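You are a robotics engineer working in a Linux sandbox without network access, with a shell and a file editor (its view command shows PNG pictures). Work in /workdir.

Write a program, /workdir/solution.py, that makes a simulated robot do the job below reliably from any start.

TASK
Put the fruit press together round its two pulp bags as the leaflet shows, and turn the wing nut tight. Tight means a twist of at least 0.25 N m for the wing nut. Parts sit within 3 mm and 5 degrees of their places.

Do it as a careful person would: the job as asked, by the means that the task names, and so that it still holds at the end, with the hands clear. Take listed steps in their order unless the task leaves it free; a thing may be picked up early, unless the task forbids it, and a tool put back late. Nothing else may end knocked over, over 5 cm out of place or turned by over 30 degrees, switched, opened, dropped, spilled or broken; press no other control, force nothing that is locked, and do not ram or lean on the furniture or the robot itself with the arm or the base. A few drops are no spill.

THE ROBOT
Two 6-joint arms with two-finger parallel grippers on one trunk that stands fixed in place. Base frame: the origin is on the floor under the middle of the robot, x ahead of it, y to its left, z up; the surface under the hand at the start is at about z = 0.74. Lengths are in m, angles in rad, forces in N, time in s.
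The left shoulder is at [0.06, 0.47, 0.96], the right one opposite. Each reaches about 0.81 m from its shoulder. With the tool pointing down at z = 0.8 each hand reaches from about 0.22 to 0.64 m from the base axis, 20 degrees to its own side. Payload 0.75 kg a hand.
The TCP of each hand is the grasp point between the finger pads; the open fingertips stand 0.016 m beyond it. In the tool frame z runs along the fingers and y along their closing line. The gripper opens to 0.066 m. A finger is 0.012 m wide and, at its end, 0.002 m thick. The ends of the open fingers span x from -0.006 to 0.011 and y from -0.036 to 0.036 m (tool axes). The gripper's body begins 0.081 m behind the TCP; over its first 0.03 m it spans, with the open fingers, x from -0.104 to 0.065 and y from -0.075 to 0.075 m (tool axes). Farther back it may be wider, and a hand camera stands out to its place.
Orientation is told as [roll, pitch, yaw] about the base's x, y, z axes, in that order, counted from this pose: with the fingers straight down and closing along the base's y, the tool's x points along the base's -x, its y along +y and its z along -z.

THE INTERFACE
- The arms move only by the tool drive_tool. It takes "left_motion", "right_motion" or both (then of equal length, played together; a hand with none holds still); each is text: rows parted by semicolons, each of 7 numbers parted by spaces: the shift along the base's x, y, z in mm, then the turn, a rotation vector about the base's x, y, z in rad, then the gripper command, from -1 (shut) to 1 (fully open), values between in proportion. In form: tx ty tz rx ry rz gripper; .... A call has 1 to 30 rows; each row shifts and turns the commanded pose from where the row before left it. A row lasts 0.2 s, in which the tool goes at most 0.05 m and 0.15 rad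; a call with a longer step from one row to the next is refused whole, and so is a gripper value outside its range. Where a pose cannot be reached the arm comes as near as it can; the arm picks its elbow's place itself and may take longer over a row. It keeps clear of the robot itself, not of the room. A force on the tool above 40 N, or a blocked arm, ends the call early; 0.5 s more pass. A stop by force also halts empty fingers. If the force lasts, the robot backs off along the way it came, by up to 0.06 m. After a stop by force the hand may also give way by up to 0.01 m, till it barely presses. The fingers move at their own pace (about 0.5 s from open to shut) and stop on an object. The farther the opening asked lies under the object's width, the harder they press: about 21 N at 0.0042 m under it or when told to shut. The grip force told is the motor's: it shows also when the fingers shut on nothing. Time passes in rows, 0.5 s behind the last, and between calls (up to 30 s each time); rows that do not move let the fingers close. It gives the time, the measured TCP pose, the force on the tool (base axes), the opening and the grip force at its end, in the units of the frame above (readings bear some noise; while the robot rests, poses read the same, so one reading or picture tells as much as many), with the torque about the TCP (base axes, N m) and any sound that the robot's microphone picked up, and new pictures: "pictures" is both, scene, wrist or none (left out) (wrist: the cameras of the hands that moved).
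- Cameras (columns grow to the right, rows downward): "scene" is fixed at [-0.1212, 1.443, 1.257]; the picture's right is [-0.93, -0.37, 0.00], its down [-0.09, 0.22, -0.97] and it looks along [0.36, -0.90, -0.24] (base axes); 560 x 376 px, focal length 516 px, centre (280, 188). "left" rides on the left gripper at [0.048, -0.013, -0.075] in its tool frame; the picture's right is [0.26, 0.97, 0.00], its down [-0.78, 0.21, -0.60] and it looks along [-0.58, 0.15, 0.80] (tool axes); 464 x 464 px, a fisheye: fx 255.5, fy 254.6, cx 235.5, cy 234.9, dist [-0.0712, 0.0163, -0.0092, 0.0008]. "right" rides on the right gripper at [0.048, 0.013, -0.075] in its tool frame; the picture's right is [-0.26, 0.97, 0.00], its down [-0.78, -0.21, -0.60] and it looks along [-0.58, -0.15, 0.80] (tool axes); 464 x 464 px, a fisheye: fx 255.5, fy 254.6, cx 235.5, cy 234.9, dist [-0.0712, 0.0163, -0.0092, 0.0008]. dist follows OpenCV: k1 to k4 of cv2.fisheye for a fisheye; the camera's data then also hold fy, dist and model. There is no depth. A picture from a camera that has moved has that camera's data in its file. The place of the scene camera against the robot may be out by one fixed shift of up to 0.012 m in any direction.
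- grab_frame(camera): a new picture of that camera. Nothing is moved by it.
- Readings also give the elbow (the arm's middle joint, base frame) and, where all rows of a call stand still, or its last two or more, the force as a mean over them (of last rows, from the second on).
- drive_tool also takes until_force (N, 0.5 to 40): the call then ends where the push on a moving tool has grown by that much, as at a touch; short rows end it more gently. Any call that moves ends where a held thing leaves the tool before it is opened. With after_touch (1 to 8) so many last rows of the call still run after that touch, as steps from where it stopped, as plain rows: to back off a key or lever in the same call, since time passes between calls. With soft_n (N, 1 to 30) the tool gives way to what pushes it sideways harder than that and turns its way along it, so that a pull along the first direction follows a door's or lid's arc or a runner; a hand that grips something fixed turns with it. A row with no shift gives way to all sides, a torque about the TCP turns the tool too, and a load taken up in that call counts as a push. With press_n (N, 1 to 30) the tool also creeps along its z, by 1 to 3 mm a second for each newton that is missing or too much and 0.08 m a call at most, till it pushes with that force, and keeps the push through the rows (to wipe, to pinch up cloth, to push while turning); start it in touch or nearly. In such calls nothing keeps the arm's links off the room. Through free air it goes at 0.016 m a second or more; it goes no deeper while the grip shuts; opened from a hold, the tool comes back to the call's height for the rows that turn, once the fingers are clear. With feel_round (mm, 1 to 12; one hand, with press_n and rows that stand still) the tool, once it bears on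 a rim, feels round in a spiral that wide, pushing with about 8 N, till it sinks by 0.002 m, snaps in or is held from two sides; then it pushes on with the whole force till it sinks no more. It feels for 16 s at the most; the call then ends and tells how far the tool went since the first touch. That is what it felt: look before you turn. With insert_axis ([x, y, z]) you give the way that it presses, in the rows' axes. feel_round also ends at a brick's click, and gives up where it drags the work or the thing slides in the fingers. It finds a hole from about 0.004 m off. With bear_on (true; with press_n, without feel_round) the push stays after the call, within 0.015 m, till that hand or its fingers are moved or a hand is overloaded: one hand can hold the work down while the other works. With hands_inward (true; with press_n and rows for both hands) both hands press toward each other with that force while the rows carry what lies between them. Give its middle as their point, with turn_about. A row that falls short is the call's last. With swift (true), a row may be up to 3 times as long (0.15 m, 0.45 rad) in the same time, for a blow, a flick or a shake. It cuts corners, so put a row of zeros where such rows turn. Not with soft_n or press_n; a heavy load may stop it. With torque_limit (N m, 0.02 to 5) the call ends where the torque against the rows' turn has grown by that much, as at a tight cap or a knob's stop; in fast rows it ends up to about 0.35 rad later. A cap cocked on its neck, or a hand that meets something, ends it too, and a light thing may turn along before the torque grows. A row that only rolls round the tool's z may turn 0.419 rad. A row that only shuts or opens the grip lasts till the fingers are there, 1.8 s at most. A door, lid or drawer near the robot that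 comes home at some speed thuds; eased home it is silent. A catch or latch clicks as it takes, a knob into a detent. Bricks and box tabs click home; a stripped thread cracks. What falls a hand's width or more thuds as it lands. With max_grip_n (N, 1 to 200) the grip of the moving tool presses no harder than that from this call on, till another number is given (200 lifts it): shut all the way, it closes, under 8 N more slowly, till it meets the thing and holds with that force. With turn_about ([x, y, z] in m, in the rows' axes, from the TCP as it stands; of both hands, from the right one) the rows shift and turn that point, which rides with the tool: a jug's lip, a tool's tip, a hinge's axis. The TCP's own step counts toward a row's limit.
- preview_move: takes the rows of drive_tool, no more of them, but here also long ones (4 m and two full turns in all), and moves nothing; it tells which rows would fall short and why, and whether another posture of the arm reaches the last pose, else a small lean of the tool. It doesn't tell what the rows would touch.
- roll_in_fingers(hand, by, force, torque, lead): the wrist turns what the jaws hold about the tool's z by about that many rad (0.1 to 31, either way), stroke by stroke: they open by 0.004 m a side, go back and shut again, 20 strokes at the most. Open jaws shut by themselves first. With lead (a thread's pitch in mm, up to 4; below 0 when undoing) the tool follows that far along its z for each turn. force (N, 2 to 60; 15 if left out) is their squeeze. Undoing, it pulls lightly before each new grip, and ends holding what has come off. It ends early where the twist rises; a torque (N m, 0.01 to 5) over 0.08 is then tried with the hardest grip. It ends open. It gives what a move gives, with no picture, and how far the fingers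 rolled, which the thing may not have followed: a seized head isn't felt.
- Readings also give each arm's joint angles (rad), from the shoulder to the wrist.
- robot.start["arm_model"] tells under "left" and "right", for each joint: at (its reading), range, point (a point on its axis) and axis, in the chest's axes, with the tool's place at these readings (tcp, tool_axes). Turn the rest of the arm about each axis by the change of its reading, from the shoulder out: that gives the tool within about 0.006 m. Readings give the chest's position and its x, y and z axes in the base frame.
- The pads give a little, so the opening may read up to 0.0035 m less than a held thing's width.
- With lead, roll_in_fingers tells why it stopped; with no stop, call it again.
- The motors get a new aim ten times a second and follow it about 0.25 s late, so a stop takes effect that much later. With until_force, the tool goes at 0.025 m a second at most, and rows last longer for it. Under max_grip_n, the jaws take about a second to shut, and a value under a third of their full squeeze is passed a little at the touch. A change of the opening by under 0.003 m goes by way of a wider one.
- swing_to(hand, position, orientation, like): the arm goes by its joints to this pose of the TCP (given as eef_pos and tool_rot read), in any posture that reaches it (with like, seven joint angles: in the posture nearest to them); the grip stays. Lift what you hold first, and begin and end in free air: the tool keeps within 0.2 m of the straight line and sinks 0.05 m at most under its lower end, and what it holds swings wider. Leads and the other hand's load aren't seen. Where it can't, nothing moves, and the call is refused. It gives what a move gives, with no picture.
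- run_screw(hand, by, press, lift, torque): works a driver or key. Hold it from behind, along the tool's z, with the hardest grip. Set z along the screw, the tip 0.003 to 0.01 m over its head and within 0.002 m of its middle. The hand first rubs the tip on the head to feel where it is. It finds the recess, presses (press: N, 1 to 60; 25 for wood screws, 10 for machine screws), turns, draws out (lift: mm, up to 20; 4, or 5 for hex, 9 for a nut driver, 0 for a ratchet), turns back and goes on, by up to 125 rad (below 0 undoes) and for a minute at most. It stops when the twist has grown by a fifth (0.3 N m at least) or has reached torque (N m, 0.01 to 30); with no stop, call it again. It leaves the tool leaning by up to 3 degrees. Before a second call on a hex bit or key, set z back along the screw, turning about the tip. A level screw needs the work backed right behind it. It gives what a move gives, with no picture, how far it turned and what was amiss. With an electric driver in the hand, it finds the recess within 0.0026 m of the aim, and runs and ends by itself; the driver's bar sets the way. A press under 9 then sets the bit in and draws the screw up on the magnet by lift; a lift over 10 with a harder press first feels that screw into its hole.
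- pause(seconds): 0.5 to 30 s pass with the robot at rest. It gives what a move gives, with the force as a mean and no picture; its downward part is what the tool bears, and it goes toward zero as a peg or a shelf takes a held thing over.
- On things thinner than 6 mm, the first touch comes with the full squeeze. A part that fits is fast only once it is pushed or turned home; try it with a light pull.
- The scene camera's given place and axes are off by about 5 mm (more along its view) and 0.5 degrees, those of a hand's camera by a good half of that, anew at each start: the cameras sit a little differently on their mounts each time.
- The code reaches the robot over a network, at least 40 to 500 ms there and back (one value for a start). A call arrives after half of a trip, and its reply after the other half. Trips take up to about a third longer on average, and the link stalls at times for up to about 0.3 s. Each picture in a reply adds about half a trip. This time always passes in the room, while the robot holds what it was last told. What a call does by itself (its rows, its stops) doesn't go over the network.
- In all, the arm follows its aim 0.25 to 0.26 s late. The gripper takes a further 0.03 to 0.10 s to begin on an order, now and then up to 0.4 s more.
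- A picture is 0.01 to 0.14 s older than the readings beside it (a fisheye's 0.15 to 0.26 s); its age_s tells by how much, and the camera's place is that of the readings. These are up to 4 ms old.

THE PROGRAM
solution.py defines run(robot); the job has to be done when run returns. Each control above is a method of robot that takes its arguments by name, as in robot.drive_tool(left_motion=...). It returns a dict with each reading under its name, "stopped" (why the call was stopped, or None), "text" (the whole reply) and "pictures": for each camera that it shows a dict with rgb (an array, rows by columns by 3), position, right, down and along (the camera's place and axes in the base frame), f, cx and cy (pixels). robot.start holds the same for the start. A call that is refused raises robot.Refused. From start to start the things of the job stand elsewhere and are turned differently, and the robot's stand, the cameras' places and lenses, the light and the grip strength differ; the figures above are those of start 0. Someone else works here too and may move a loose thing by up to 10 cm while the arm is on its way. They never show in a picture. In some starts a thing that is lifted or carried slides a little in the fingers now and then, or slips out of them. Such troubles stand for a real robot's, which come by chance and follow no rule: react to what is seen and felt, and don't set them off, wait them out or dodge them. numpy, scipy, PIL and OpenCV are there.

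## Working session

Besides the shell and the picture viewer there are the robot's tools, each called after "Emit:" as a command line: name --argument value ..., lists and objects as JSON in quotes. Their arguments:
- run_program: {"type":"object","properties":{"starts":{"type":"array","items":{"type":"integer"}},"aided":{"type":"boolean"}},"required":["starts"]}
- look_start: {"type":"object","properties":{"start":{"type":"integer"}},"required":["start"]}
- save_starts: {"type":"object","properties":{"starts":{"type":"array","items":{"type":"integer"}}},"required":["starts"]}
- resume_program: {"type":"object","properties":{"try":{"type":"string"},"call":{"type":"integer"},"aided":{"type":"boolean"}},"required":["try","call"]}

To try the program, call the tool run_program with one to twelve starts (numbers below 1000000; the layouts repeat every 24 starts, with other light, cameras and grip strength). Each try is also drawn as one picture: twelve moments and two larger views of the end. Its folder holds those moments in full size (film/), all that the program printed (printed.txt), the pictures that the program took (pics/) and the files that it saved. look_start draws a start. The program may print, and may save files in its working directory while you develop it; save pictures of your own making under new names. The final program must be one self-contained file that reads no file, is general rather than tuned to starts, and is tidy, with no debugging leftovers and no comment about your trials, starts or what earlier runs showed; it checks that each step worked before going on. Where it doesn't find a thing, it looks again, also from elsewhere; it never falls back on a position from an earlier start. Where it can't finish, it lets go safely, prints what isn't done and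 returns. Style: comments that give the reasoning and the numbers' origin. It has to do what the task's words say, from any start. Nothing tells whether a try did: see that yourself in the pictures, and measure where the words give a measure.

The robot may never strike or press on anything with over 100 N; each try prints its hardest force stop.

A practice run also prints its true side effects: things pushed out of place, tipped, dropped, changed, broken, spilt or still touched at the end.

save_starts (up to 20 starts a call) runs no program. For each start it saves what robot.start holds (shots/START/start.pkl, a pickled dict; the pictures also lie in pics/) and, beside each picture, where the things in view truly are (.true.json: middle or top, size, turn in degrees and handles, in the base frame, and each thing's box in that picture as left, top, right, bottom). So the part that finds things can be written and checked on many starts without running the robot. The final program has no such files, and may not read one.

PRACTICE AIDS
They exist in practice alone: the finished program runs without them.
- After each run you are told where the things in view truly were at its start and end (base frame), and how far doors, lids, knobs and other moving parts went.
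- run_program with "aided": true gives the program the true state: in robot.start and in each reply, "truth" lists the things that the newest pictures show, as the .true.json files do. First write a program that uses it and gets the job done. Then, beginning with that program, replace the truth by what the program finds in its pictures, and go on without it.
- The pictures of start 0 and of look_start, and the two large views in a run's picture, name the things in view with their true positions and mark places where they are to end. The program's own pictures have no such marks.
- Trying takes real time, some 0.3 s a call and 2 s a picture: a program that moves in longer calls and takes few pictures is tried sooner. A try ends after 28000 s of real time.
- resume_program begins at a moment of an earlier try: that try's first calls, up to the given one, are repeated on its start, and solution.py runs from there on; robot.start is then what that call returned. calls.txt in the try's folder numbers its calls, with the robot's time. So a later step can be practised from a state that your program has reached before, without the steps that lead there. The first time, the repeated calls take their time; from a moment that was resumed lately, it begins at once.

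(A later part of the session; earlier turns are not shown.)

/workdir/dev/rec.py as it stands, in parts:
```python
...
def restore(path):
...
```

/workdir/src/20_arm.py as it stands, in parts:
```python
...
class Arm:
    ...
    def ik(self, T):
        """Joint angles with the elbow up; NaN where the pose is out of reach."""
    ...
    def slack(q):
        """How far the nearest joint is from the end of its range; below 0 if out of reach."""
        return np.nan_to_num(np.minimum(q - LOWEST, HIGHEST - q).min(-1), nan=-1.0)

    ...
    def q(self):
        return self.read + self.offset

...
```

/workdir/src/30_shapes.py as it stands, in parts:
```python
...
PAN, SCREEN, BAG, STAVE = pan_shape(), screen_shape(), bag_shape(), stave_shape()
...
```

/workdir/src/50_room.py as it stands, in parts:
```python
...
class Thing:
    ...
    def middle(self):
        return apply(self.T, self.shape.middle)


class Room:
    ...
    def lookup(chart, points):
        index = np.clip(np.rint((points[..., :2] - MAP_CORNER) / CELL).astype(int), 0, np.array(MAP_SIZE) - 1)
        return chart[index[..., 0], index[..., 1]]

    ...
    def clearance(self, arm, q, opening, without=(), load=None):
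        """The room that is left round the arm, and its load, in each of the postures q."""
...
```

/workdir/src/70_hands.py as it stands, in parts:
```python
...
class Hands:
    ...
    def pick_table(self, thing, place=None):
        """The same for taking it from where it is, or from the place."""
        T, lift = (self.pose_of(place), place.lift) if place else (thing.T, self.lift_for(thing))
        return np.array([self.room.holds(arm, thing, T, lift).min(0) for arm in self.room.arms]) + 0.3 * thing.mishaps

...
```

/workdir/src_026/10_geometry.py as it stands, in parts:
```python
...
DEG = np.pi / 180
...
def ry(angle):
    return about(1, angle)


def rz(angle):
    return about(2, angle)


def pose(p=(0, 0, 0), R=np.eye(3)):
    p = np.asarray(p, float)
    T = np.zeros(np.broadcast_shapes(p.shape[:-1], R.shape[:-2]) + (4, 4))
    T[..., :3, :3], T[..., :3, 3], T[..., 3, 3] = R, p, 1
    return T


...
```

```bash
cd /workdir; cat dev/x4.py dev/x5.py; cat src/50_room.py; cat src/60_eyes.py
```

```text
def tr(tag,arm):
    t=[t for t in Rec.me.truth or [] if t['name']=='wing nut']
    note(tag,[(np.array(x['centre'])*1e3,x['yaw'],x['tilt']) for x in t],arm.tool[:3,3]*1e3,'%.2f'%arm.read[5],'%.2f'%arm.plan[5],arm.opening,arm.reply[arm.side+'_force'],arm.reply[arm.side+'_wrist_torque'],arm.reply['text'].split('chest axes')[1].split('\n')[1:])
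def run(robot):
    job=dev_job(robot); h=job.hands; room=job.room; eyes=job.eyes
    try:
        nut=job.loose(NUT)[0]; arm=room.arms[1]; grip=NUT.grips[0]
        nut.T=pose(eyes.pan.T[:3,3]+.195*UP,rz(yaw_of(nut.T)))
        for stroke in range(14):
            checkpoint(job,'stroke')
            q=arm.ik(nut.T@NUT.alike@grip.T); nut.T=nut.T@NUT.alike[np.argmin(np.abs(q[:,5]+1.3))]
            room.go(arm,arm.ik(shifted(nut.T@grip.T,LIFT*UP)))
            view=eyes.look(arm); pan=eyes.sight_pan(view)
            nut.T[:2,3]=apply(pan,.195*UP)[:2]
            fit=refined(room,NUT,nut.T,spread(.0007,.0007,.002,.01,.01,.1),[view],[nut],7)
            note('nut',fit.quality,fit.score,fit.count,gap(fit.T,nut.T)*1e3,(fit.T[2,3]-pan[2,3])*1e3); shot('nut',view,[(NUT,fit.T)])
            nut.T=pose(np.r_[nut.T[:2,3],fit.T[2,3]],rz(yaw_of(fit.T))); tool=nut.T@grip.T
            arm.set_grip(.05); arm.approach(shifted(tool,.024*UP),PAD)
            arm.sink(lambda:-arm.miss(tool,PAD)[2],0); arm.set_grip(0); tr('shut',arm); held=inv(arm.tool)@nut.T
            end=-1.3+np.pi if stroke else 2.7
            end=arm.plan[5]+np.pi if stroke else 1.9
            q=arm.plan.copy(); q[5]=end
            arm.move([q],1.0,rest=1,torque_limit=.4); tr('rolled',arm)
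            stopped=arm.reply['stopped']
            nut.T=arm.tool@held
            if stopped: checkpoint(job,'stopped'); break
            arm.relax(); arm.set_grip(.05); arm.slide(LIFT*UP); tr('up',arm)
    except Exception as e:
        note(traceback.format_exc()); print('FAILED',Rec.me.n,repr(e))
def tr(tag,arm):
    t=[t for t in Rec.me.truth or [] if t['name']=='wing nut']
    note(tag,[(np.array(x['centre'])*1e3,x['yaw'],x['tilt']) for x in t],arm.tool[:3,3]*1e3,'%.2f'%arm.read[5],'%.2f'%arm.plan[5],arm.opening,arm.reply[arm.side+'_force'],arm.reply[arm.side+'_wrist_torque'],arm.reply['text'].split('chest axes')[1].split('\n')[1:])
def run(robot):
    job=dev_job(robot); h=job.hands; room=job.room; eyes=job.eyes
    try:
        nut=job.loose(NUT)[0]; arm=room.arms[1]; grip=NUT.grips[0]
        for stroke in range(14):
            checkpoint(job,'stroke')
            q=arm.ik(nut.T@NUT.alike@grip.T); nut.T=nut.T@NUT.alike[np.argmin(np.abs(q[:,5]+1.3))]
            room.go(arm,arm.ik(shifted(nut.T@grip.T,LIFT*UP)))
            view=eyes.look(arm); pan=eyes.sight_pan(view)
            nut.T[:2,3]=apply(pan,.195*UP)[:2]
            fit=refined(room,NUT,nut.T,spread(.0007,.0007,.002,.01,.01,.1),[view],[nut],7)
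            note('nut',fit.quality,fit.score,fit.count,gap(fit.T,nut.T)*1e3,(fit.T[2,3]-pan[2,3])*1e3); shot('nut',view,[(NUT,fit.T)])
            nut.T=pose(np.r_[nut.T[:2,3],fit.T[2,3]],rz(yaw_of(fit.T))); tool=nut.T@grip.T
            arm.set_grip(.05); arm.approach(shifted(tool,.024*UP),PAD)
            arm.sink(lambda:-arm.miss(tool,PAD)[2],0); arm.set_grip(0); tr('shut',arm); held=inv(arm.tool)@nut.T
            arm.move([arm.plan+[0,0,0,0,0,1.8]],1.0,rest=2); tr('rolled',arm)
            for i in range(22):
                arm.move([arm.plan+[0,0,0,0,0,.08]],1.0,rest=2); tr('step',arm)
                if arm.reply['right_wrist_torque'][2]>.75: break
            checkpoint(job,'tight')
            for i in range(6):
                arm.move([arm.plan-[0,0,0,0,0,.03]],1.0,rest=2); tr('back',arm)
            break
    except Exception as e:
        note(traceback.format_exc()); print('FAILED',Rec.me.n,repr(e))
# ---------------------------------------------------------------- the room, and ways through it
TABLE, BOARD, LEAFLET_TOP = 0.74, 0.75, 0.96  # the heights of the table, the boards on it, the leaflet
CELL, MAP_CORNER, MAP_SIZE = 0.005, np.array([0.1, -0.9]), (170, 360)


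class Thing:
    def __init__(self, shape, T, quality=0.0):
        self.shape, self.T = shape, T
        self.quality = quality  # how well the pictures bore that pose out
        self.seat = None  # its place in the press, once it is there
        self.lost = False
        self.reseats = 0  # how often it has been taken up again for sitting badly
        self.mishaps = np.zeros((2, len(shape.grips)))  # for each arm and grip

    @property
    def middle(self):
        return apply(self.T, self.shape.middle)


class Room:
    """What is known to stand where, and what the arms can do among it."""

    def __init__(self, arms):
        self.arms, self.things = arms, []
        self.unknown_top = LEAFLET_TOP  # how high things that have not been found yet may stand
        self.height = self.lowest = np.full(MAP_SIZE, TABLE)  # the ground's height: at most, at least
        self.table, self.board = np.ones(MAP_SIZE, bool), np.zeros(MAP_SIZE, bool)
        self.fixtures = block((-0.2, -0.65, 0), (0.18, 0.65, 0.835))  # the robot's own bench
        for arm in arms:
            self.fixtures += tube(0, 0.09, 0, 1.0).at(pose(arm.shoulder * [1, 1, 0]))

    @staticmethod
    def cells():
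        return MAP_CORNER + CELL * grid(*map(np.arange, MAP_SIZE))

    @staticmethod
    def lookup(chart, points):
        index = np.clip(np.rint((points[..., :2] - MAP_CORNER) / CELL).astype(int), 0, np.array(MAP_SIZE) - 1)
        return chart[index[..., 0], index[..., 1]]

    def distance(self, points, without=(), ground=True):
        """From each point to the nearest obstacle. The ground counts as 2 mm lower than it is,
        since it does no harm if the fingertips brush it."""
        flat = points.reshape(-1, 3)
        gaps = self.fixtures.distance(flat)
        if ground:
            gaps = np.minimum(gaps, flat[:, 2] - np.maximum(self.lookup(self.height, flat), self.unknown_top) + 0.002)
        for thing in self.things:
            if thing not in without:
                near = norm(flat - thing.middle, axis=1) < thing.shape.reach + 0.08
                if near.any():
                    gaps[near] = np.minimum(gaps[near], thing.shape.bulk.distance(apply(inv(thing.T), flat[near])))
        return gaps.reshape(points.shape[:-1])

    def clearance(self, arm, q, opening, without=(), load=None):
        """The room that is left round the arm, and its load, in each of the postures q."""
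        balls, radii = arm_balls(arm, q, opening)
        if load:
            thing, held = load
            balls = np.concatenate([balls, apply(arm.fk(q) @ held, thing.shape.skin)], -2)
            radii, without = np.r_[radii, np.zeros(len(thing.shape.skin))], (*without, thing)
        return (self.distance(balls, without) - radii).min(-1)

    def go(self, arm, q):
        """Takes the arm there through free air. One arm works at a time; the other waits aside."""
        for other in self.arms:
            if other is not arm and not other.parked:
                self.park(other)
        self.travel(arm, q)

    def park(self, arm):
        bearing = arm.sign * (-10 if arm.load else 60) * DEG  # a load stays over the table
        self.travel(arm, arm.ik(pose(arm.shoulder + (0.37 if arm.load else 0.3) * heading(bearing) + 0.14 * UP, leaning(bearing, 0))))
        arm.parked = True

    def travel(self, arm, goal):
        """The tool trails its command, so it stops at each corner, and takes short legs slowly."""
        if arm.aim_is_guess:
            arm.sync()
        way, arm.parked = self.route(arm, goal), False
        for number, q in enumerate(way, 1):
            pace = np.clip(3 * norm((q - arm.plan) * SWEEP), 0.3, 0.6 if arm.load else 0.9)
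            arm.move([q], pace, rest=2 * (number == len(way)))

    def route(self, arm, goal):
        """Postures that lead to the goal, each straight in the joints. Ways round obstacles are sought
        among postures raised or shifted from the two ends, and a leg is checked only when wanted."""
        ends, opening = np.array([arm.plan, goal]), max(arm.opening, arm.grip)
        tools = arm.fk(ends)
        room = np.minimum(self.clearance(arm, ends, opening, load=arm.load) - 0.001, 0.008)

        def roomy(q):  # more room is needed far from the ends, though not right above them
            off = arm.fk(q)[:, None, :3, 3] - tools[:, :3, 3]
            away = norm(off[..., :2], axis=-1) + np.maximum(0, off[..., 2] - 0.13) + np.maximum(0, -off[..., 2])
            return self.clearance(arm, q, opening, load=arm.load) >= np.minimum((room + 0.12 * away).min(1), 0.025)

        def free(a, b):
            q = np.linspace(a, b, 4 + int(norm((a - b) * SWEEP) / 0.01))
            return roomy(q[2::5]).all() and roomy(q).all()

        if free(*ends):
            return ends[1:]
        raised = np.array([[0, -up, up * fold, 0, up * (1 - fold) * level, 0] for up, fold, level in
                           grid((0.1, 0.25, 0.45, 0.7), (0, 0.5, 1), (0, 1))])
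        aside = np.vstack([far * heading(np.arange(8) * np.pi / 4) + up * UP for far, up in ((0.05, 0.01), (0.06, 0.06))]
                          + [np.outer((0.03, 0.06, 0.09, 0.115, 0.16), UP)])
        nodes = np.vstack([*(ends[:, None] + raised), *arm.ik(shifted(tools[:, None], aside))])
        nodes = nodes[arm.slack(nodes) > 0]
        nodes = np.vstack([ends, nodes[roomy(nodes)]]) if len(nodes) else ends
        length, checked = norm((nodes[:, None] - nodes) * SWEEP, axis=-1) + 0.05, set()
        length[0, 1] = length[1, 0] = 0  # which means no leg
        detour = np.zeros(len(nodes))
        for _ in range(600):
            before = dijkstra(length + (length > 0) * detour, indices=1, return_predecessors=True)[1]
            if before[0] < 0:
                break
            way = [0]
            while way[-1] != 1:
                way.append(before[way[-1]])
            for i, j in sorted({*zip(way, way[1:])} - checked, key=min):
                if not free(nodes[i], nodes[j]):
                    length[i, j] = length[j, i] = 0
                    detour[[i, j]] += 0.01 * (np.array([i, j]) > 1)  # a posture that often fails is tried later
                    break
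                checked.add((i, j))
            else:
                return nodes[way[1:]]
        raise NoWay("no free way for the %s arm" % arm.side)

    def holds(self, arm, thing, T, rise, grips=None, release=False, tight=False, attitudes=None):
        """What it costs to hold the thing at T, coming down on it from rise above, with each of its
        grips (columns) in each of its like attitudes (rows). Infinite where that cannot be done.
        Once the thing is in the hand, a tight fit will do: that is what the plan's margins were for."""
        frames, widths, openings, costs, _ = map(np.array, zip(*grips or thing.shape.grips))
        openings = widths + LET_GO if release else openings
        tools = T @ (thing.shape.alike if attitudes is None else attitudes)[:, None] @ frames
        q = arm.ik(tools)
        slack = np.minimum(arm.slack(q), arm.slack(arm.ik(shifted(tools, rise * UP))))
        reached = (slack > (-0.02 if tight else 0.03)) & (tools[..., 2, 2] < -0.27)
        room = np.full(slack.shape, -1.0)
        if reached.any():
            room[reached] = self.clearance(arm, q[reached], np.broadcast_to(openings, slack.shape)[reached], [thing])
        cost = costs + 3 * np.maximum(0, 0.3 - slack) + 150 * np.maximum(0, 0.005 - room)
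        return np.where(room > (-0.0025 if tight else 0.001), cost, np.inf)


LET_GO = 0.005  # how much wider than a part the fingers must open to be rid of it
SWEEP = np.array([0.6, 0.6, 0.45, 0.2, 0.3, 0.13])  # how far (m) each joint moves the hand, a radian


# ---------------------------------------------------------------- looking
PARTS = {STAVE: 8, BAG: 2, PLATE: 1, SCREEN: 1, HOOP: 1, NUT: 1, WASHER: 1}  # the tall ones hide the others
CLEAR_RAY = np.array([0, -math.sin(0.3), math.cos(0.3)])  # in the fisheye's axes, just past the fingertips


class Eyes:
    """Takes pictures from well chosen places, and keeps what is known of the room true to them."""

    def __init__(self, robot, room):
        self.robot, self.room = robot, room
        self.calibration = self.pan = None

    def look(self, arm):
        if arm.load:
            thing, held = arm.load
            thing.T = arm.tool @ held
        return View(arm, self.robot.grab_frame(camera=arm.side)["pictures"][arm.side])

    def vantages(self, arm, point, distances):
        """Free postures in which the fisheye looks at the point, and the fisheye's places."""
        bearing = math.atan2(*(point - arm.shoulder)[1::-1])
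        *angles, distance = grid(bearing + np.radians([-70, -35, 0, 35, 70]), np.radians([-15, 0, 15, 30, 45, 60]),
                                 np.radians([-90, -45, 0, 45, 90]), distances).T
        R = leaning(*angles) @ arm.mount[:3, :3]
        eyes = point - distance[:, None] * (R @ CLEAR_RAY)
        q = arm.ik(pose(eyes, R) @ inv(arm.mount))
        usable = arm.slack(q) > 0.12
        if usable.any():
            usable[usable] = self.room.clearance(arm, q[usable], FULL_OPENING) > 0.025
        return q[usable], eyes[usable]

    def look_at(self, point, unlike=(), arms=None, nearest=0.2):
        """Looks at the point from near by and steeply, and from another side than the given views did."""
        choices = []
        for arm in arms or [arm for arm in self.room.arms if not arm.load]:
            q, eyes = self.vantages(arm, point, nearest + np.array([0, 0.05, 0.1, 0.17, 0.25]))
            if not len(q):
                continue
            rays = unit(eyes - point)
            hidden = self.room.distance(point + rays[:, None] * np.linspace(0.06, 0.2, 15)[:, None], ground=False) < 0
            cost = (4 * norm(eyes - point, axis=1) - rays[:, 2] + 0.6 * hidden.any(1)
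                    + 0.3 * norm((q - arm.q) * SWEEP, axis=1))
            for view in unlike:
                off = view.camera[:3, 3] - point
                if norm(off) < nearest + 0.2 and view.shows(view.project(point)):
                    cost += 0.8 * np.exp(-(norm(rays - unit(off), axis=1) / 0.35) ** 2)
            choices += [(cost[i], arm, q[i]) for i in np.argsort(cost)[:4]]
        for _, arm, q in sorted(choices, key=lambda choice: choice[0]):
            with contextlib.suppress(NoWay):
                self.room.go(arm, q)
                if arm.grip < FULL_OPENING:
                    arm.set_grip(FULL_OPENING)
                return [self.look(arm)]
        return []

    def survey(self, earlier=()):
        """Looks the table over, each hand its own half."""
        views = []
        for arm in self.room.arms:
            for x, y in ((0.3, 0.52), (0.5, 0.5), (0.68, 0.45), (0.66, 0.27), (0.48, 0.29), (0.3, 0.3),
                         (0.3, 0.08), (0.46, 0.06), (0.62, 0.06)):
                views += self.look_at(np.array([x, arm.sign * y, BOARD]), earlier, [arm], nearest=0.3)
< truncated lines 270-273 >
...e pan is as this view has it, which is what counts for the hand that took it."""
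        expected, doubt = self.calibration.pan, self.calibration.expected_doubt(view)
        starts, unsure = [expected], doubt[0, 0] + doubt[1, 1] > 0.004 ** 2
        if unsure:
            ring, prior = heading(np.arange(24) * np.pi / 12), np.linalg.inv(doubt)

            def worth(T):
                inside, outside = (agreement(RED, apply(T, radius * ring + 0.055 * UP), [view])
                                   for radius in (0.097, 0.12))
                off = gap(T, expected)
                return inside - outside - 0.01 * ((off @ prior) * off).sum(1)

            guesses = nudged(expected, RANDOM.multivariate_normal(np.zeros(6), doubt, 2000))
            T = evolve(guesses, worth, doubt / 4, np.zeros(3))
            turns = np.radians([-18, -9, 0, 9, 18]) if doubt[5, 5] > 0.15 ** 2 else np.radians([-4, 0, 4])
            starts = T @ pose(R=rz(turns + wrap(yaw_of(expected) - yaw_of(T))))
        # Seen from above, the plate hides much of the pan. But it has little play on the spindle.
        plates = [thing for thing in self.room.things if thing.seat and thing.shape is PLATE]
        shape = PAN.with_part(PLATE, plates[0].in_pan[2, 3]) if plates else PAN
        sights = sights_of(self.room, self.pan.middle, [view], [self.pan, *plates])
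        fit = max((Fit(shape, expected, doubt, sights, start=start) for start in starts), key=lambda fit: fit.score)
        note("pan", fit.score, fit.count, gap(fit.T, expected) * 1e3)  #dev
        if fit.count < (90 if unsure else 20):
            return None if unsure else expected
        if fit.score < 0.55:  # a few poor edges of a pan that is mostly hidden do not show that it has moved
            return expected if not unsure and fit.count < 150 and fit.score > 0.4 else None
        seen = inv(view.camera) @ fit.T
        self.calibration.add(view, fit)
        self.follow_pan()
        return view.camera @ seen

    def follow_pan(self):
        self.pan.T = self.calibration.pan
        for thing in self.room.things:
            if thing.seat:
                thing.T = self.pan.T @ thing.in_pan

    def pan_roughly(self, views):
        """Where a ring of red of the pan's size lies, with none round it."""
        points = np.c_[self.room.cells(), np.full(np.prod(MAP_SIZE), TABLE + 0.05)]
        red = np.maximum(agreement(RED, points[:, None], views), 0).reshape(MAP_SIZE)
        radius = CELL * np.hypot(*np.mgrid[-30:31, -30:31])
        ring, outside = np.abs(radius - 0.09) < 0.015, np.abs(radius - 0.135) < 0.015
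        match = cv2.filter2D(red, -1, ring / ring.sum() - 0.5 * outside / outside.sum(), borderType=cv2.BORDER_CONSTANT)
        return points[match.argmax()] - 0.05 * UP if match.max() > 0.2 else None

    def find_spout(self, views, trust=0.0):
        """The sockets repeat every eighth of a turn; only the spout tells which way the pan faces.
        trust speaks for the way that it was thought to face."""
        turned = self.calibration.pan @ pose(R=rz(np.arange(8) * np.pi / 4))
        self.calibration.pan = turned[np.argmax(agreement(RED, apply(turned, SPOUT), views) + trust * np.eye(8)[0])]
        self.calibration.pan_may_have_moved(0, 0)
        self.follow_pan()

    def calibrate(self, views):
        """Each hand looks at the pan from those postures that tell the most about its errors."""
        point = self.pan_roughly(views)
        if point is None:
            raise Trouble("the pan is not to be seen")
        self.calibration = calibration = Calibration(self.room.arms, pose(point))
        self.pan = Thing(PAN, calibration.pan)
        self.room.things = [self.pan]
        for arm in self.room.arms[::-1]:
            q, eyes = self.vantages(arm, point + 0.05 * UP, (0.27, 0.32, 0.37, 0.42))
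            slopes = np.array([calibration.slopes(arm, posture - arm.offset, point) for posture in q])
            noise = calibration.NOISE * (norm(eyes - point, axis=1)[:, None, None] / 0.28) ** 3
            tried, good = np.zeros(len(q)), 0
            for _ in range(10):
                gain = (np.linalg.slogdet(slopes @ calibration.doubt @ slopes.swapaxes(1, 2) + noise)[1]
                        - np.linalg.slogdet(noise)[1])
                best = np.argmax(gain - 3 * tried)
                tried += np.exp(-(norm(q - q[best], axis=1) / 0.5) ** 2)
                self.room.go(arm, q[best])
                views.append(self.look(arm))
                good += self.sight_pan(views[-1]) is not None
                if good == 6:
                    break
            else:
                raise Trouble("the %s hand's camera could not make out the pan" % arm.side)
        self.find_spout(views[-12:])

    def refind_pan(self):
        """After the pan has been moved."""
        views, point = [], self.pan.T[:3, 3]
        for _ in range(3):
            for _ in range(2):
                views += self.look_at(point + 0.05 * UP, views, nearest=0.3)
            seen = self.pan_roughly(views)
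            if seen is not None:
                point = np.r_[seen[:2], self.pan.T[2, 3]]
                self.calibration.pan = pose(point, self.pan.T[:3, :3])
                self.calibration.pan_may_have_moved(0.02, 0.3)
                if sum(self.sight_pan(view) is not None for view in views) >= 2:
                    self.pan.lost = False
                    return self.find_spout(views, trust=0.7)
        raise Trouble("the pan is not to be seen")

    def take_stock(self, views):
        """Finds the loose parts that are not known, and looks again from elsewhere at what is doubtful or missing."""
        room = self.room
        known, loose = [thing for thing in room.things if not thing.lost], []
        for attempt in range(4):
            room.things = known + [thing for thing in loose if thing.quality > SURE]
            missing = []
            for shape, count in PARTS.items():
                count -= sum(thing.shape is shape for thing in room.things)
                fits = search(room, shape, views, WORK_AREA, count) if count else []
                room.things += [Thing(shape, fit.T, fit.quality) for fit in fits]
                missing += [shape] * (count - len(fits))
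            loose = room.things[len(known):]
            for thing in loose:  # now that it is known what hides what
                fit = fitted(room, thing.shape, thing.T, unexplained(room, views, [thing]), [thing])
                thing.T, thing.quality = fit.T, fit.quality
            note("stock", [(t.shape.name[-5:], t.quality) for t in loose if t.quality < 0.6], [s.name for s in missing])  #dev
            spots = [thing.middle for thing in sorted(loose, key=lambda thing: thing.quality)
                     if thing.quality < (0.45 if attempt == 0 else 0.35)][:4]
            if not missing and (not spots or attempt > 1):
                room.unknown_top = 0
                return
            room.unknown_top = BOARD + 0.11  # a stave in the rack
            staves = [thing.middle for thing in loose if thing.shape is STAVE]
            if STAVE in missing and staves:
                spots += [np.mean(staves, 0) + (0.03, y, 0) for y in (-0.1, 0, 0.1)]
            if missing and (attempt > 0 or not spots):
                views += self.survey(views)
            for spot in spots:
                views += self.look_at(spot, views)
        room.things = known + [thing for thing in loose if thing.quality > SURE]
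        raise Trouble("not to be found: " + ", ".join(shape.name for shape in missing))

    def start_over(self):
        """Looks the whole table over afresh."""
        views = self.survey()
        if self.calibration is None:
            for arm in self.room.arms:
                arm.table_tint = table_tint([view for view in views if view.arm is arm])
            self.calibrate(views)
            chart_ground(self.room, views)
        self.take_stock(views)

    def over_pan(self, thing):
        return norm((thing.middle - self.pan.middle)[:2]) < PAN_RADIUS

    def search_press(self, thing, views):
        """The best fit for a part that lies somewhere in the press, perhaps askew."""
        room, shape, views = self.room, thing.shape, unexplained(self.room, views, [thing])
        doubt = spread(0.015, 0.015, 0.012, 0.3, 0.3, 0.3)

        def worth(T):
            body = apply(T, shape.body)
            overlap = np.maximum(0, -room.distance(body[:, :16], [thing], ground=False)).mean(1)
            return agreement(shape.material, body, views) - 200 * overlap

        starts = [thing.T]
        for share in (0.1, 0.3, 1, 1, 1, 2, 4):
            steps = RANDOM.multivariate_normal(np.zeros(6), share * doubt, 600)
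            guesses = nudged(thing.T @ pose(shape.middle), steps) @ pose(-shape.middle)
            starts.append(evolve(guesses, worth, min(share, 0.5) * doubt, shape.middle))
        return max((refined(room, shape, T, spread([0.004] * 3, [0.1] * 3), views, [thing], 5) for T in starts),
                   key=lambda fit: (fit.score - 0.4) * fit.count * (fit.colour > -0.15))

    def refind(self, thing):
        """Looks for a loose thing round where it was last, and then everywhere."""
        room, views, middle = self.room, [], thing.middle * [1, 1, 0] + BOARD * UP
        if self.over_pan(thing):
            fit = self.search_press(thing, self.press_views([], 4))
            note("in press", thing.shape.name, fit.score, fit.count, fit.colour, gap(fit.T, thing.T) * 1e3)  #dev
            if fit.score > 0.5 and fit.count > 60 and fit.colour > -0.15:
                thing.T, thing.quality, thing.lost = fit.T, 1.0, False
                return
        top, room.unknown_top = room.unknown_top, BOARD + 2 * thing.shape.middle[2]
        try:
            for reach in (0.16, 0.3):
                for _ in range(3):
                    views += self.look_at(middle, views, nearest=reach + 0.1)
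                area = np.clip([middle[:2] - reach, middle[:2] + reach], *WORK_AREA)
                fits = search(room, thing.shape, views, area, without=[thing])
                if fits and fits[0].quality > 0.35:
                    thing.T, thing.quality, thing.lost = fits[0].T, fits[0].quality, False
                    note("refound", thing.shape.name, thing.quality, thing.middle - middle, tilt_of(thing.T))  #dev
                    return
        finally:
            room.unknown_top = top
        self.start_over()

    def load_seen(self, view, sinks):
        """Where the load is. The fingers leave it free along their faces, where it may have turned, or
        slid by about one of the sinks; a part that is held far from its middle also prises them apart.
        Edges in the background can feign a slide, so one counts only if it fits clearly better."""
        thing, held = view.arm.load
        if thing.shape is STAVE:
            view.see_between_fingers()
        tool, shape, sights = view.arm.tool, thing.shape, sights_of(self.room, thing.middle, [view], [thing])
        pad, sag = tool @ pose(PAD), 0.006 + 0.5 * abs(apply(held, shape.middle)[1])

        def fit_from(T, R, step, doubt, width):
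            T = shifted(pad @ pose(R=R) @ inv(pad) @ T, step)
            return Fit(shape, T, carried(doubt, pad, T[:3, 3]), sights, np.geomspace(width, 0.8, 6))

        def evidence(fit):  # parts turn between the pads more readily than they slide
            return fit.evidence - 250 * norm(apply(fit.T @ inv(held), PAD) - pad[:3, 3])

        firm = spread(0.001, 0.001, 0.001, max(sag, 0.01), 0.015, 0.008)
        free = spread(0.0015, 0.0007, 0.0015, sag, 0.06, 0.006)
        still = max((fit_from(tool @ held, rx(droop), aside * tool[:3, 1], firm, 5) for droop, aside in
                     grid((0,) if sag < 0.02 else (-0.1, -0.05, 0, 0.05, 0.1), (-0.0015, 0, 0.0015))), key=evidence)
        start = still.T if still.score > 0.6 else tool @ held  # a true fit scores more than that
        slid = max((fit_from(start, ry(turn), -sink * UP, free, 6)
                    for sink, turn in grid(sinks, np.linspace(-0.45, 0.45, 7))), key=evidence)
        margin = 0.06 if shape is STAVE else 0.16  # only a stave shows both its ends
        has_slid = slid.score > max(0.64, still.score) and evidence(slid) > evidence(still) + margin * max(still.count, 50)
        best = slid.T if has_slid else start  #dev
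        note("held", "SLID" * int(has_slid), still.score, slid.score, still.count, round(evidence(slid) - evidence(still), 1), gap(inv(tool) @ best, held) * 1e3)  #dev
        shot("held", view, [(shape, best)])  #dev
        return slid.T if has_slid else start

    def in_hand(self, view, sinks=(0, 0.004, 0.008, 0.012)):
        """Measures anew how the load lies in the fingers."""
        thing = view.arm.load[0]
        thing.T = self.load_seen(view, sinks)
        view.arm.load = thing, inv(view.arm.tool) @ thing.T

    def press_views(self, views, count, arm=None):
        """Adds views of the press; an arm that is given takes them all, and the first from where it is.
        Returns those that show the pan, each set right by it."""
        for _ in range(count):
            point = apply(self.pan.T, 0.1 * UP)
            for view in [self.look(arm)] if arm and not views else self.look_at(point, views, arm and [arm]):
                pan = self.sight_pan(view)
                view.pan = None if pan is None else inv(view.camera) @ pan
                views.append(view)
        views = [view for view in views if view.pan is not None]
        if not views:
            raise Lost(self.pan)
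        for view in views:
            view.trim = view.trim @ inv(view.camera) @ self.pan.T @ inv(view.pan)
        return views

    def inspect(self, arm, things):
        """Checks that the things sit in their seats. What seems amiss is looked at from two more sides;
        then it is lost, or it is told with the pose that it is seen in. A part in its seat scores 0.5 or more."""
        taken = []
        for _ in range(2):
            views = self.press_views(taken, 2, arm)
            fits = {thing: refined(self.room, thing.shape, thing.T, spread(0.003, 0.003, 0.002, 0.03, 0.03, 0.04),
                                   views, [thing], 5) for thing in things}
            for thing, fit in fits.items():  #dev
                note("sits", thing.shape.name, fit.score, fit.count, gap(inv(thing.T) @ fit.T @ pose(thing.shape.middle), pose(thing.shape.middle)) * 1e3)  #dev
            things = [thing for thing, fit in fits.items()
                      if fit.count > 60 and (fit.score < 0.5 or not thing.seat.takes(thing.shape, thing.T, fit.T))]
            if not things:
                break
        log_press(self, views)  #dev
        for thing in things:
            if fits[thing].score < 0.42:
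                raise Lost(thing, "is not in its place")
        return {thing: fits[thing].T for thing in things if not thing.seat.takes(thing.shape, thing.T, fits[thing].T)}
```

```bash
cd /workdir; sed -n 60,205p src/30_shapes.py; sed -n 247,318p src/30_shapes.py
```

```text
    T: np.ndarray  # the tool's pose in the part's axes
    width: float
    opening: float
    cost: float
    scoops: int = 0  # +-1 if the finger on that side of the tool's y goes under a bag, see scoop()


class Shape:
    """What a kind of part looks like, what room it takes, and how it can be held."""

    def __init__(self, name, material=UNKNOWN, turns=1, reversible_about=None):
        """It looks the same turns times in one turn about z, and upside down about the given height."""
        self.name, self.material = name, material
        self.plain = material in (OAK, PINK, CHERRY)  # whether it shows its colour all over, unlike metal
        self.alike = pose(R=rz(2 * np.pi * np.arange(turns) / turns))
        if reversible_about:
            self.alike = np.vstack([self.alike, self.alike @ pose(2 * reversible_about * UP, rx(np.pi))])
        self.nearly_alike = [np.eye(4)]  # turns that are told apart by small features only
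        self.edges = np.zeros((0, 3, 3))  # a point, the edge's direction, the way to its brighter side
        self.barrels = []  # round sides, whose outline depends on the eye: radius and heights
        self.solids = Solids()
        self.grips = []

    def add(self, points, along, brighter=(0, 0, 0)):
        self.edges = np.concatenate([self.edges, np.stack(np.broadcast_arrays(points, along, brighter), 1)])

    def line(self, a, b, count, frame=np.eye(4), brighter=(0, 0, 0)):
        a, b = apply(frame, [a, b])
        self.add(a + np.outer(np.arange(count) + 0.5, b - a) / count, unit(b - a), frame[:3, :3] @ brighter)

    def arc(self, radius, z, count, half=np.pi, brighter=0):
        out = heading(half * ((2 * np.arange(count) + 1) / count - 1))
        self.add(radius * out + z * UP, np.cross(UP, out), brighter * out)

    def barrel(self, radius, bottom, top, count):
        self.barrels += [(radius, bottom + (top - bottom) * (i + 0.5) / count) for i in range(count)]

    def ring(self, inner, outer, bottom, top, count, sides):
        self.solids += tube(inner, outer, bottom, top)
        self.arc(outer, bottom, count)
        self.arc(outer, top, count)
        self.barrel(outer, bottom, top, sides)

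    def box(self, low, high, counts, frame=np.eye(4)):
        self.solids += block(low, high, frame)
        for corner in itertools.product(*zip(low, high)):
            for axis in range(3):
                if corner[axis] == low[axis]:
                    self.line(corner, np.where(np.arange(3) == axis, high, corner), counts[axis], frame)

    def pinch(self, point, turn, width, leans, cost=0.0, gap=0.006):
        """Adds grips that close along y, turned about z, and open by gap a side. The pads lie at
        the point or, where the fingertips would have no room, a little short of it."""
        for lean, short in itertools.product(np.radians(leans), (0, 0.003, 0.006)):
            R = leaning(turn, lean)
            # With the fisheye on top, the fingers hide what hangs from them.
            price = cost + 100 * short + 0.8 * (lean - 0.15) ** 2 + max(0, -lean)
            self.grips.append(Grip(pose(point - R @ (PAD + short * UP), R), width,
                                   min(width + 2 * gap, FULL_OPENING), price))

    def done(self, bulk=None, coloured=(0, 1)):
        """bulk is a simpler body to keep clear of; coloured, the heights between which the part shows
        its material. Grips that run into the part itself are dropped."""
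        self.bulk = bulk or self.solids
        points = self.edges[:, 0]
        self.middle = (points.min(0) + points.max(0)) / 2
        self.reach = norm(points - self.middle, axis=1).max()
        self.skin = points[::1 + len(points) // 80]
        # Points just inside the edges show the part's colour from wherever it is seen.
        inner = RANDOM.choice(points, 4000) + RANDOM.normal(0, 0.002, (4000, 3))
        inner = inner[(coloured[0] < inner[:, 2]) & (inner[:, 2] < coloured[1])]
        depth = -self.solids.distance(inner)
        self.body = inner[depth > 0.4 * depth.max()][:48]
        # Points deep inside it still do so if it lies a pixel or two off.
        inner = RANDOM.uniform(inner.min(0), inner.max(0), (20000, 3))
        depth = -self.solids.distance(inner)
        self.core = inner[depth > min(0.7 * depth.max(), 0.005)][:64]
        outer = RANDOM.choice(self.body, 1000) + RANDOM.normal(0, 0.02, (1000, 3))
        self.halo = outer[(self.solids.distance(outer) > 0.012) & (outer[:, 2] > 0)][:16]
        self.grips = [grip for grip in self.grips if min(
            self.solids.distance(apply(grip.T, BALLS + grip.opening * BALL_TRAVEL)) - BALL_RADII) > 0.0003]
        return self

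    def with_part(self, part, height):
        """The same shape with a round part on its axis."""
        both = copy.copy(self)
        both.edges = np.concatenate([self.edges, part.edges + np.outer([height, 0, 0], UP)])
        both.barrels = self.barrels + [(radius, z + height) for radius, z in part.barrels]
        both.solids = self.solids + part.solids.at(pose(height * UP))
        return both

    def outline(self, eye):
        """The edges as seen from the eye (in the shape's own axes), hidden ones too."""
        if not self.barrels:
            return self.edges
        radius, z = np.tile(np.array(self.barrels).T, 2)
        aside = np.arccos(np.minimum(1, radius / norm(eye[:2]))) * np.repeat([1, -1], len(self.barrels))
        points = radius[:, None] * heading(math.atan2(eye[1], eye[0]) + aside) + np.outer(z, UP)
        points = points[self.solids.distance(points) < 0.001]  # a bag has only half of its barrel
        return np.concatenate([self.edges, np.stack(np.broadcast_arrays(points, UP, 0 * UP), 1)])


# The sizes (m) were measured in close pictures. Each part's origin is in the middle of its base.
FLOOR, SOCKET_TOP, RIM_TOP, SPINDLE_TOP = 0.0428, 0.0643, 0.0607, 0.2  # the pan, above the table
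PAN_RADIUS, SOCKET_RADIUS = 0.105, 0.0633
FEET = 0.083 * heading(np.radians([60, 180, 300]))  # each is 0.026 across
SPOUT = np.array([[x, 0, 0.044] for x in (0.114, 0.119, 0.124, 0.128)])


def pan_shape():
    """x points at the spout."""
    s = Shape("pan", RED)
    s.solids = tube(0, 0.105, 0.0396, FLOOR) + tube(0.1015, 0.105, FLOOR, RIM_TOP) + tube(0, 0.007, 0, 0.199)
    s.arc(0.105, RIM_TOP, 96)
    s.arc(0.1015, RIM_TOP, 96, brighter=1)
    s.arc(0.1056, 0.0396, 96)
    s.arc(0.0991, FLOOR, 96, brighter=-1)
    s.arc(0.007, FLOOR, 12)
    s.arc(0.0058, SPINDLE_TOP, 24)
    s.barrel(0.007, FLOOR, 0.196, 30)
    for k in range(8):
        frame = pose(R=rz(k * np.pi / 4))
        for near, far, side in ((0.0552, 0.0586, -1), (0.0682, 0.0714, 1)):
            s.solids += block((near, -0.0238, FLOOR), (far, 0.0238, SOCKET_TOP), frame)
            s.solids += block((0.0552, side * 0.0221 - 0.0017, FLOOR), (0.0714, side * 0.0221 + 0.0017, SOCKET_TOP),
                              frame)
            s.line((0.0586, side * 0.0205, SOCKET_TOP), (0.0682, side * 0.0205, SOCKET_TOP), 3, frame, (0, side, 0))
            s.line((0.0586, side * 0.0238, SOCKET_TOP), (0.0714, side * 0.0238, SOCKET_TOP), 3, frame, (0, -side, 0))
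            s.line((0.0714, side * 0.0238, FLOOR), (0.0714, side * 0.0238, SOCKET_TOP), 5, frame)
        # The walls' tops catch the light, and their feet lie in shadow.
        for x, half, z, brighter in ((0.0552, 0.0238, SOCKET_TOP, 1), (0.0586, 0.0205, SOCKET_TOP, -1),
                                     (0.0682, 0.0205, SOCKET_TOP, 1), (0.0714, 0.0238, SOCKET_TOP, -1),
                                     (0.0552, 0.0238, FLOOR, -1), (0.0714, 0.0238, FLOOR, 1)):
            s.line((x, -half, z), (x, half, z), 8, frame, (brighter, 0, 0))
    return s.done(tube(0, 0.105, 0, FLOOR) + tube(0.1015, 0.105, 0, RIM_TOP) + tube(0.0552, 0.0755, 0, SOCKET_TOP)
                  + tube(0, 0.007, 0, SPINDLE_TOP) + block((0.1, -0.008, 0), (0.137, 0.008, 0.045)), (0, RIM_TOP))


def screen_shape():
    s = Shape("drain screen", WHITE, 24)
    s.ring(0.008, 0.0524, 0, 0.003, 48, 0)
    s.ring(0.008, 0.011, 0.003, 0.022, 16, 4)
    s.arc(0.008, 0.022, 16, brighter=1)
    s.pinch((0, 0, 0.014), 0, 0.022, (0, 20, 30, 36, 42, 48, -50, -56), gap=0.005)
    return s.done()


def hoop_shape():
    """An eight-sided skirt, flared at its foot, under a flange; the two lugs stand on the y axis."""
    s = Shape("basket hoop", WHITE, 2)
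    s.nearly_alike = pose(R=rz(np.arange(4) * np.pi / 4))
    half, bulk = math.tan(np.pi / 8), tube(0.057, 0.078, 0, 0.021)
    for k in range(8):
        frame = pose(R=rz(k * np.pi / 4))
        s.solids += block((0.0685, -0.071 * half, 0), (0.071, 0.071 * half, 0.021), frame)
        s.solids += block((0.0573, -0.071 * half, 0.018), (0.071, 0.071 * half, 0.021), frame)
        for x, z in ((0.0724, 0), (0.071, 0.021), (0.0573, 0.021)):
            s.line((x, -x * half, z), (x, x * half, z), 8, frame)
    for side in (1, -1):
        lug = (0.0624, -0.0128, 0.021), (0.0674, 0.0128, 0.0403)
        s.box(*lug, (1, 6, 5), pose(R=rz(side * np.pi / 2)))
        bulk += block(*lug, pose(R=rz(side * np.pi / 2)))
        s.pinch((0, side * 0.065, 0.032), 0, 0.006, (0, 12, 24, 36, 45))
    return s.done(bulk, (0.018, 0.021))  # skirt and lugs mirror what is round them


def plate_shape():
    s = Shape("pressing plate", CHERRY, 24)
    s.ring(0.0075, 0.0544, 0, 0.0135, 56, 2)
    s.ring(0.0075, 0.0197, 0.0135, 0.049, 28, 6)
    s.arc(0.0075, 0.049, 20, brighter=1)
    s.pinch((0, 0, 0.036), 0, 0.04, (0, 12, 24, 36, 45))
    return s.done()


def washer_shape():
    s = Shape("thrust washer", BRASS, 24, reversible_about=0.003)
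    s.ring(0.0078, 0.0212, 0.0005, 0.0055, 36, 1)
    s.arc(0.0078, 0.0055, 16)
    for lean in (0, 12, 24, 36, 45):  # the lowest corner of the fingertips ends 0.5 mm over its base
        ahead, down = math.sin(lean * DEG), math.cos(lean * DEG)
        s.pinch((-0.004 * ahead, 0, 0.0005 + 0.008 * down + 0.0055 * ahead), 0, 0.042, [lean], cost=lean / 60)
    return s.done()


def nut_shape():
    """The wings lie along x."""
    s = Shape("wing nut", RED, 2)
    s.ring(0.0075, 0.016, 0, 0.026, 28, 5)
    s.arc(0.0075, 0.026, 16)
    wing = (0.0155, 0.006), (0.04, 0.0135), (0.0445, 0.03), (0.041, 0.036), (0.028, 0.0355), (0.0155, 0.0256)
    for turn in (0, np.pi):
        s.solids += block((0.016, -0.004, 0.0015), (0.045, 0.004, 0.022), pose(R=rz(turn) @ ry(-17 * DEG)))
        for y, (a, b, count) in itertools.product((0.004, -0.004), zip(wing, wing[1:], (6, 5, 2, 3, 4))):
            s.line((a[0], y, a[1]), (b[0], y, b[1]), count, pose(R=rz(turn)))
    s.pinch((-PAD[0], 0, 0.014), 0, 0.032, [0])  # with the hub on the axis that the hand rolls about
    for turn in (0, -22, 22, -40, 40):  # farther round, the fingers would meet the wings
        s.pinch((0, 0, 0.014), turn * DEG, 0.032, (0, 15, 30, 42, 54), cost=0.1 + abs(turn) / 40)
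    for side in (1, -1):  # on its side, it offers only the hub above the wings
        s.pinch((0, -side * 0.0155, 0.018), side * np.pi / 2, 0.03, [54], cost=4)
    return s.done()


def fingers_shape():
    """The outline of the open fingers as their own fisheye sees it, in the tool's axes."""
    s = Shape("fingers")
    for side in (1, -1):
        s.line((-0.0014, side * 0.0331, 0.015), (-0.0171, side * 0.0374, -0.029), 20, brighter=(0, -side, 0))
        s.line((0.0086, side * 0.0365, 0.015), (0.0169, side * 0.0527, -0.025), 20, brighter=(1, 0, 0))
        s.line((-0.001, side * 0.0331, 0.0157), (0.007, side * 0.0331, 0.0157), 8, brighter=(0, 0, 1))
    return s


PAN, SCREEN, BAG, STAVE = pan_shape(), screen_shape(), bag_shape(), stave_shape()
HOOP, PLATE, WASHER, NUT = hoop_shape(), plate_shape(), washer_shape(), nut_shape()
FINGERS = fingers_shape()
```

```bash
cd /workdir; cat > dev/t21.py <<'E'
exec(open('/workdir/dev/lib.py').read())
job=restore('/workdir/runs/027_start267/state_541.pkl'); H=job.hands; room=job.room; st=[t for t in job.room.things if t.lost][0]; st.lost=False
print(job.eyes.pan.T[:3,3], room.unknown_top, [(t.shape.name,t.middle.round(3)) for t in room.things if not t.seat])
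st.T=pose((.5148,.1632,.7444),rz(115*DEG)@ry(np.pi/2))@pose(-STAVE.middle)
for arm in room.arms:
    for i,g in enumerate(STAVE.grips):
        tools=st.T@STAVE.alike@g.T; q=arm.ik(tools); sl=arm.slack(q)
        for k in range(4):
            if tools[k,2,2]<-.27 and np.isfinite(q[k]).all(): print(arm.side,i,k,round(g.cost,2),'down',tools[k,2,2].round(2),'slack',sl[k].round(2),'room',room.clearance(arm,q[k:k+1],g.opening,[st]).round(4))
ok=[]
for k in range(24):
    st.T=pose((.3+.012*k,-.25+.02*k,.7444),rz(k*1.3)@ry(np.pi/2))@pose(-STAVE.middle); ok.append(H.pick_table(st).min())
print(np.array(ok))
E
python dev/t21.py
```

```text
[0.3836 0.0917 0.7408] 0 [('pan', array([0.383, 0.092, 0.861])), ('stave', array([0.428, 0.137, 0.841])), ('stave', array([0.57 , 0.404, 0.804])), ('stave', array([0.572, 0.333, 0.803])), ('stave', array([0.572, 0.26 , 0.803])), ('pressing plate', array([ 0.379, -0.376,  0.77 ])), ('basket hoop', array([ 0.626, -0.252,  0.77 ])), ('wing nut', array([0.398, 0.528, 0.763])), ('thrust washer', array([0.446, 0.318, 0.753])), ('stave', array([0.569, 0.477, 0.803]))]
left 24 0 0.71 down -0.5 slack 0.16 room [-0.0515]
left 25 0 1.01 down -0.5 slack 0.16 room [-0.05]
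left 26 0 1.31 down -0.5 slack 0.17 room [-0.0485]
left 27 0 0.92 down -0.71 slack 0.28 room [-0.0107]
left 28 0 1.22 down -0.71 slack 0.29 room [-0.0084]
left 29 0 1.52 down -0.71 slack 0.29 room [-0.0063]
left 30 0 1.19 down -0.85 slack 0.18 room [-0.0098]
left 31 0 1.49 down -0.85 slack 0.18 room [-0.0072]
left 32 0 1.79 down -0.85 slack 0.18 room [-0.0047]
left 33 0 1.52 down -0.94 slack 0.3 room [-0.0089]
left 34 0 1.82 down -0.94 slack 0.3 room [-0.0061]
left 35 0 2.12 down -0.94 slack 0.31 room [-0.0032]
[   inf 2.5806    inf    inf    inf    inf    inf    inf    inf    inf    inf    inf    inf 2.7743    inf    inf    inf    inf    inf    inf    inf    inf    inf    inf]
```

```bash
cd /workdir; grep -n "def chart_ground" -A42 src/55_finding.py; cat >> dev/t21.py <<'E'
print(room.lookup(room.height,np.array([[.5148,.1632,0],[.53,.12,0],[.495,.2,0]])),room.lookup(room.lowest,np.array([[.5148,.1632,0],[.53,.12,0],[.495,.2,0]])))
im=np.dstack([(room.height-.74)*100*255,(room.lowest-.74)*100*255,room.table*120]).clip(0,255).astype(np.uint8)[::-1,::-1]
cv2.imwrite('v/a.png',cv2.resize(im,None,fx=3,fy=3,interpolation=0))
E
python dev/t21.py | tail -1
```

```text
191:def chart_ground(room, views):
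192-    """Maps the table, the boards on it and the leaflet's stand. Near views count the most."""
193-    cells = room.cells()
194-    points = np.c_[cells, np.full(len(cells), TABLE + 0.003)]
195-    votes, light = np.zeros((WHITE + 1, len(cells))), 0
196-    for view in views:
197-        labels, weight = view.labels_at(points), norm(points - view.camera[:3, 3], axis=1) ** -4
198-        lit = (view.sample(view.image[..., 0], view.project(points)) + 6) / np.exp(view.arm.table_tint[2])
199-        labels[(lit < 0.5) & np.isin(labels, (PINE, WHITE))] = UNKNOWN  # the floor has much the same tint
200-        votes[labels, np.arange(len(cells))] += weight
201-        light = light + weight * np.minimum(lit, 1) * (labels != UNSEEN)
202-    seen = votes[UNKNOWN:].sum(0) + 1e-9
203-    share, (x, y) = (votes / seen).reshape(-1, *MAP_SIZE), cells.T
204-    room.table = (inside_edge(cells, light / seen, (seen > 1) & (x < 0.4) & (np.abs(y) < 0.55), np.pi)
205-                  & inside_edge(cells, light / seen, (seen > 1) & (np.abs(x - 0.55) < 0.22) & (y > 0.45), np.pi / 2))
206-    dark = share[WALNUT] + share[OAK]
207-    boards = patches((dark > 0.7 * (dark + share[PINE])) & (dark > 0.3) & room.table, 0.02)
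208-    room.board = filled([cv2.boxPoints(cv2.minAreaRect(outline)) for outline in boards])
209-    paper = filled(patches((share[WHITE] + share[GLARE] > 0.5) & (share[WHITE] > 0.2) & room.table, 0.03))
210-    room.height = np.where(ndimage.binary_dilation(room.board), BOARD, TABLE)
211-    room.lowest = np.where(ndimage.binary_erosion(room.board & (share[WALNUT] > 0.3), iterations=2), BOARD, TABLE)
212-    room.height[ndimage.binary_dilation(paper, iterations=4)] = LEAFLET_TOP
213-
214-
[0.74 0.74 0.74] [0.74 0.74 0.74]
```

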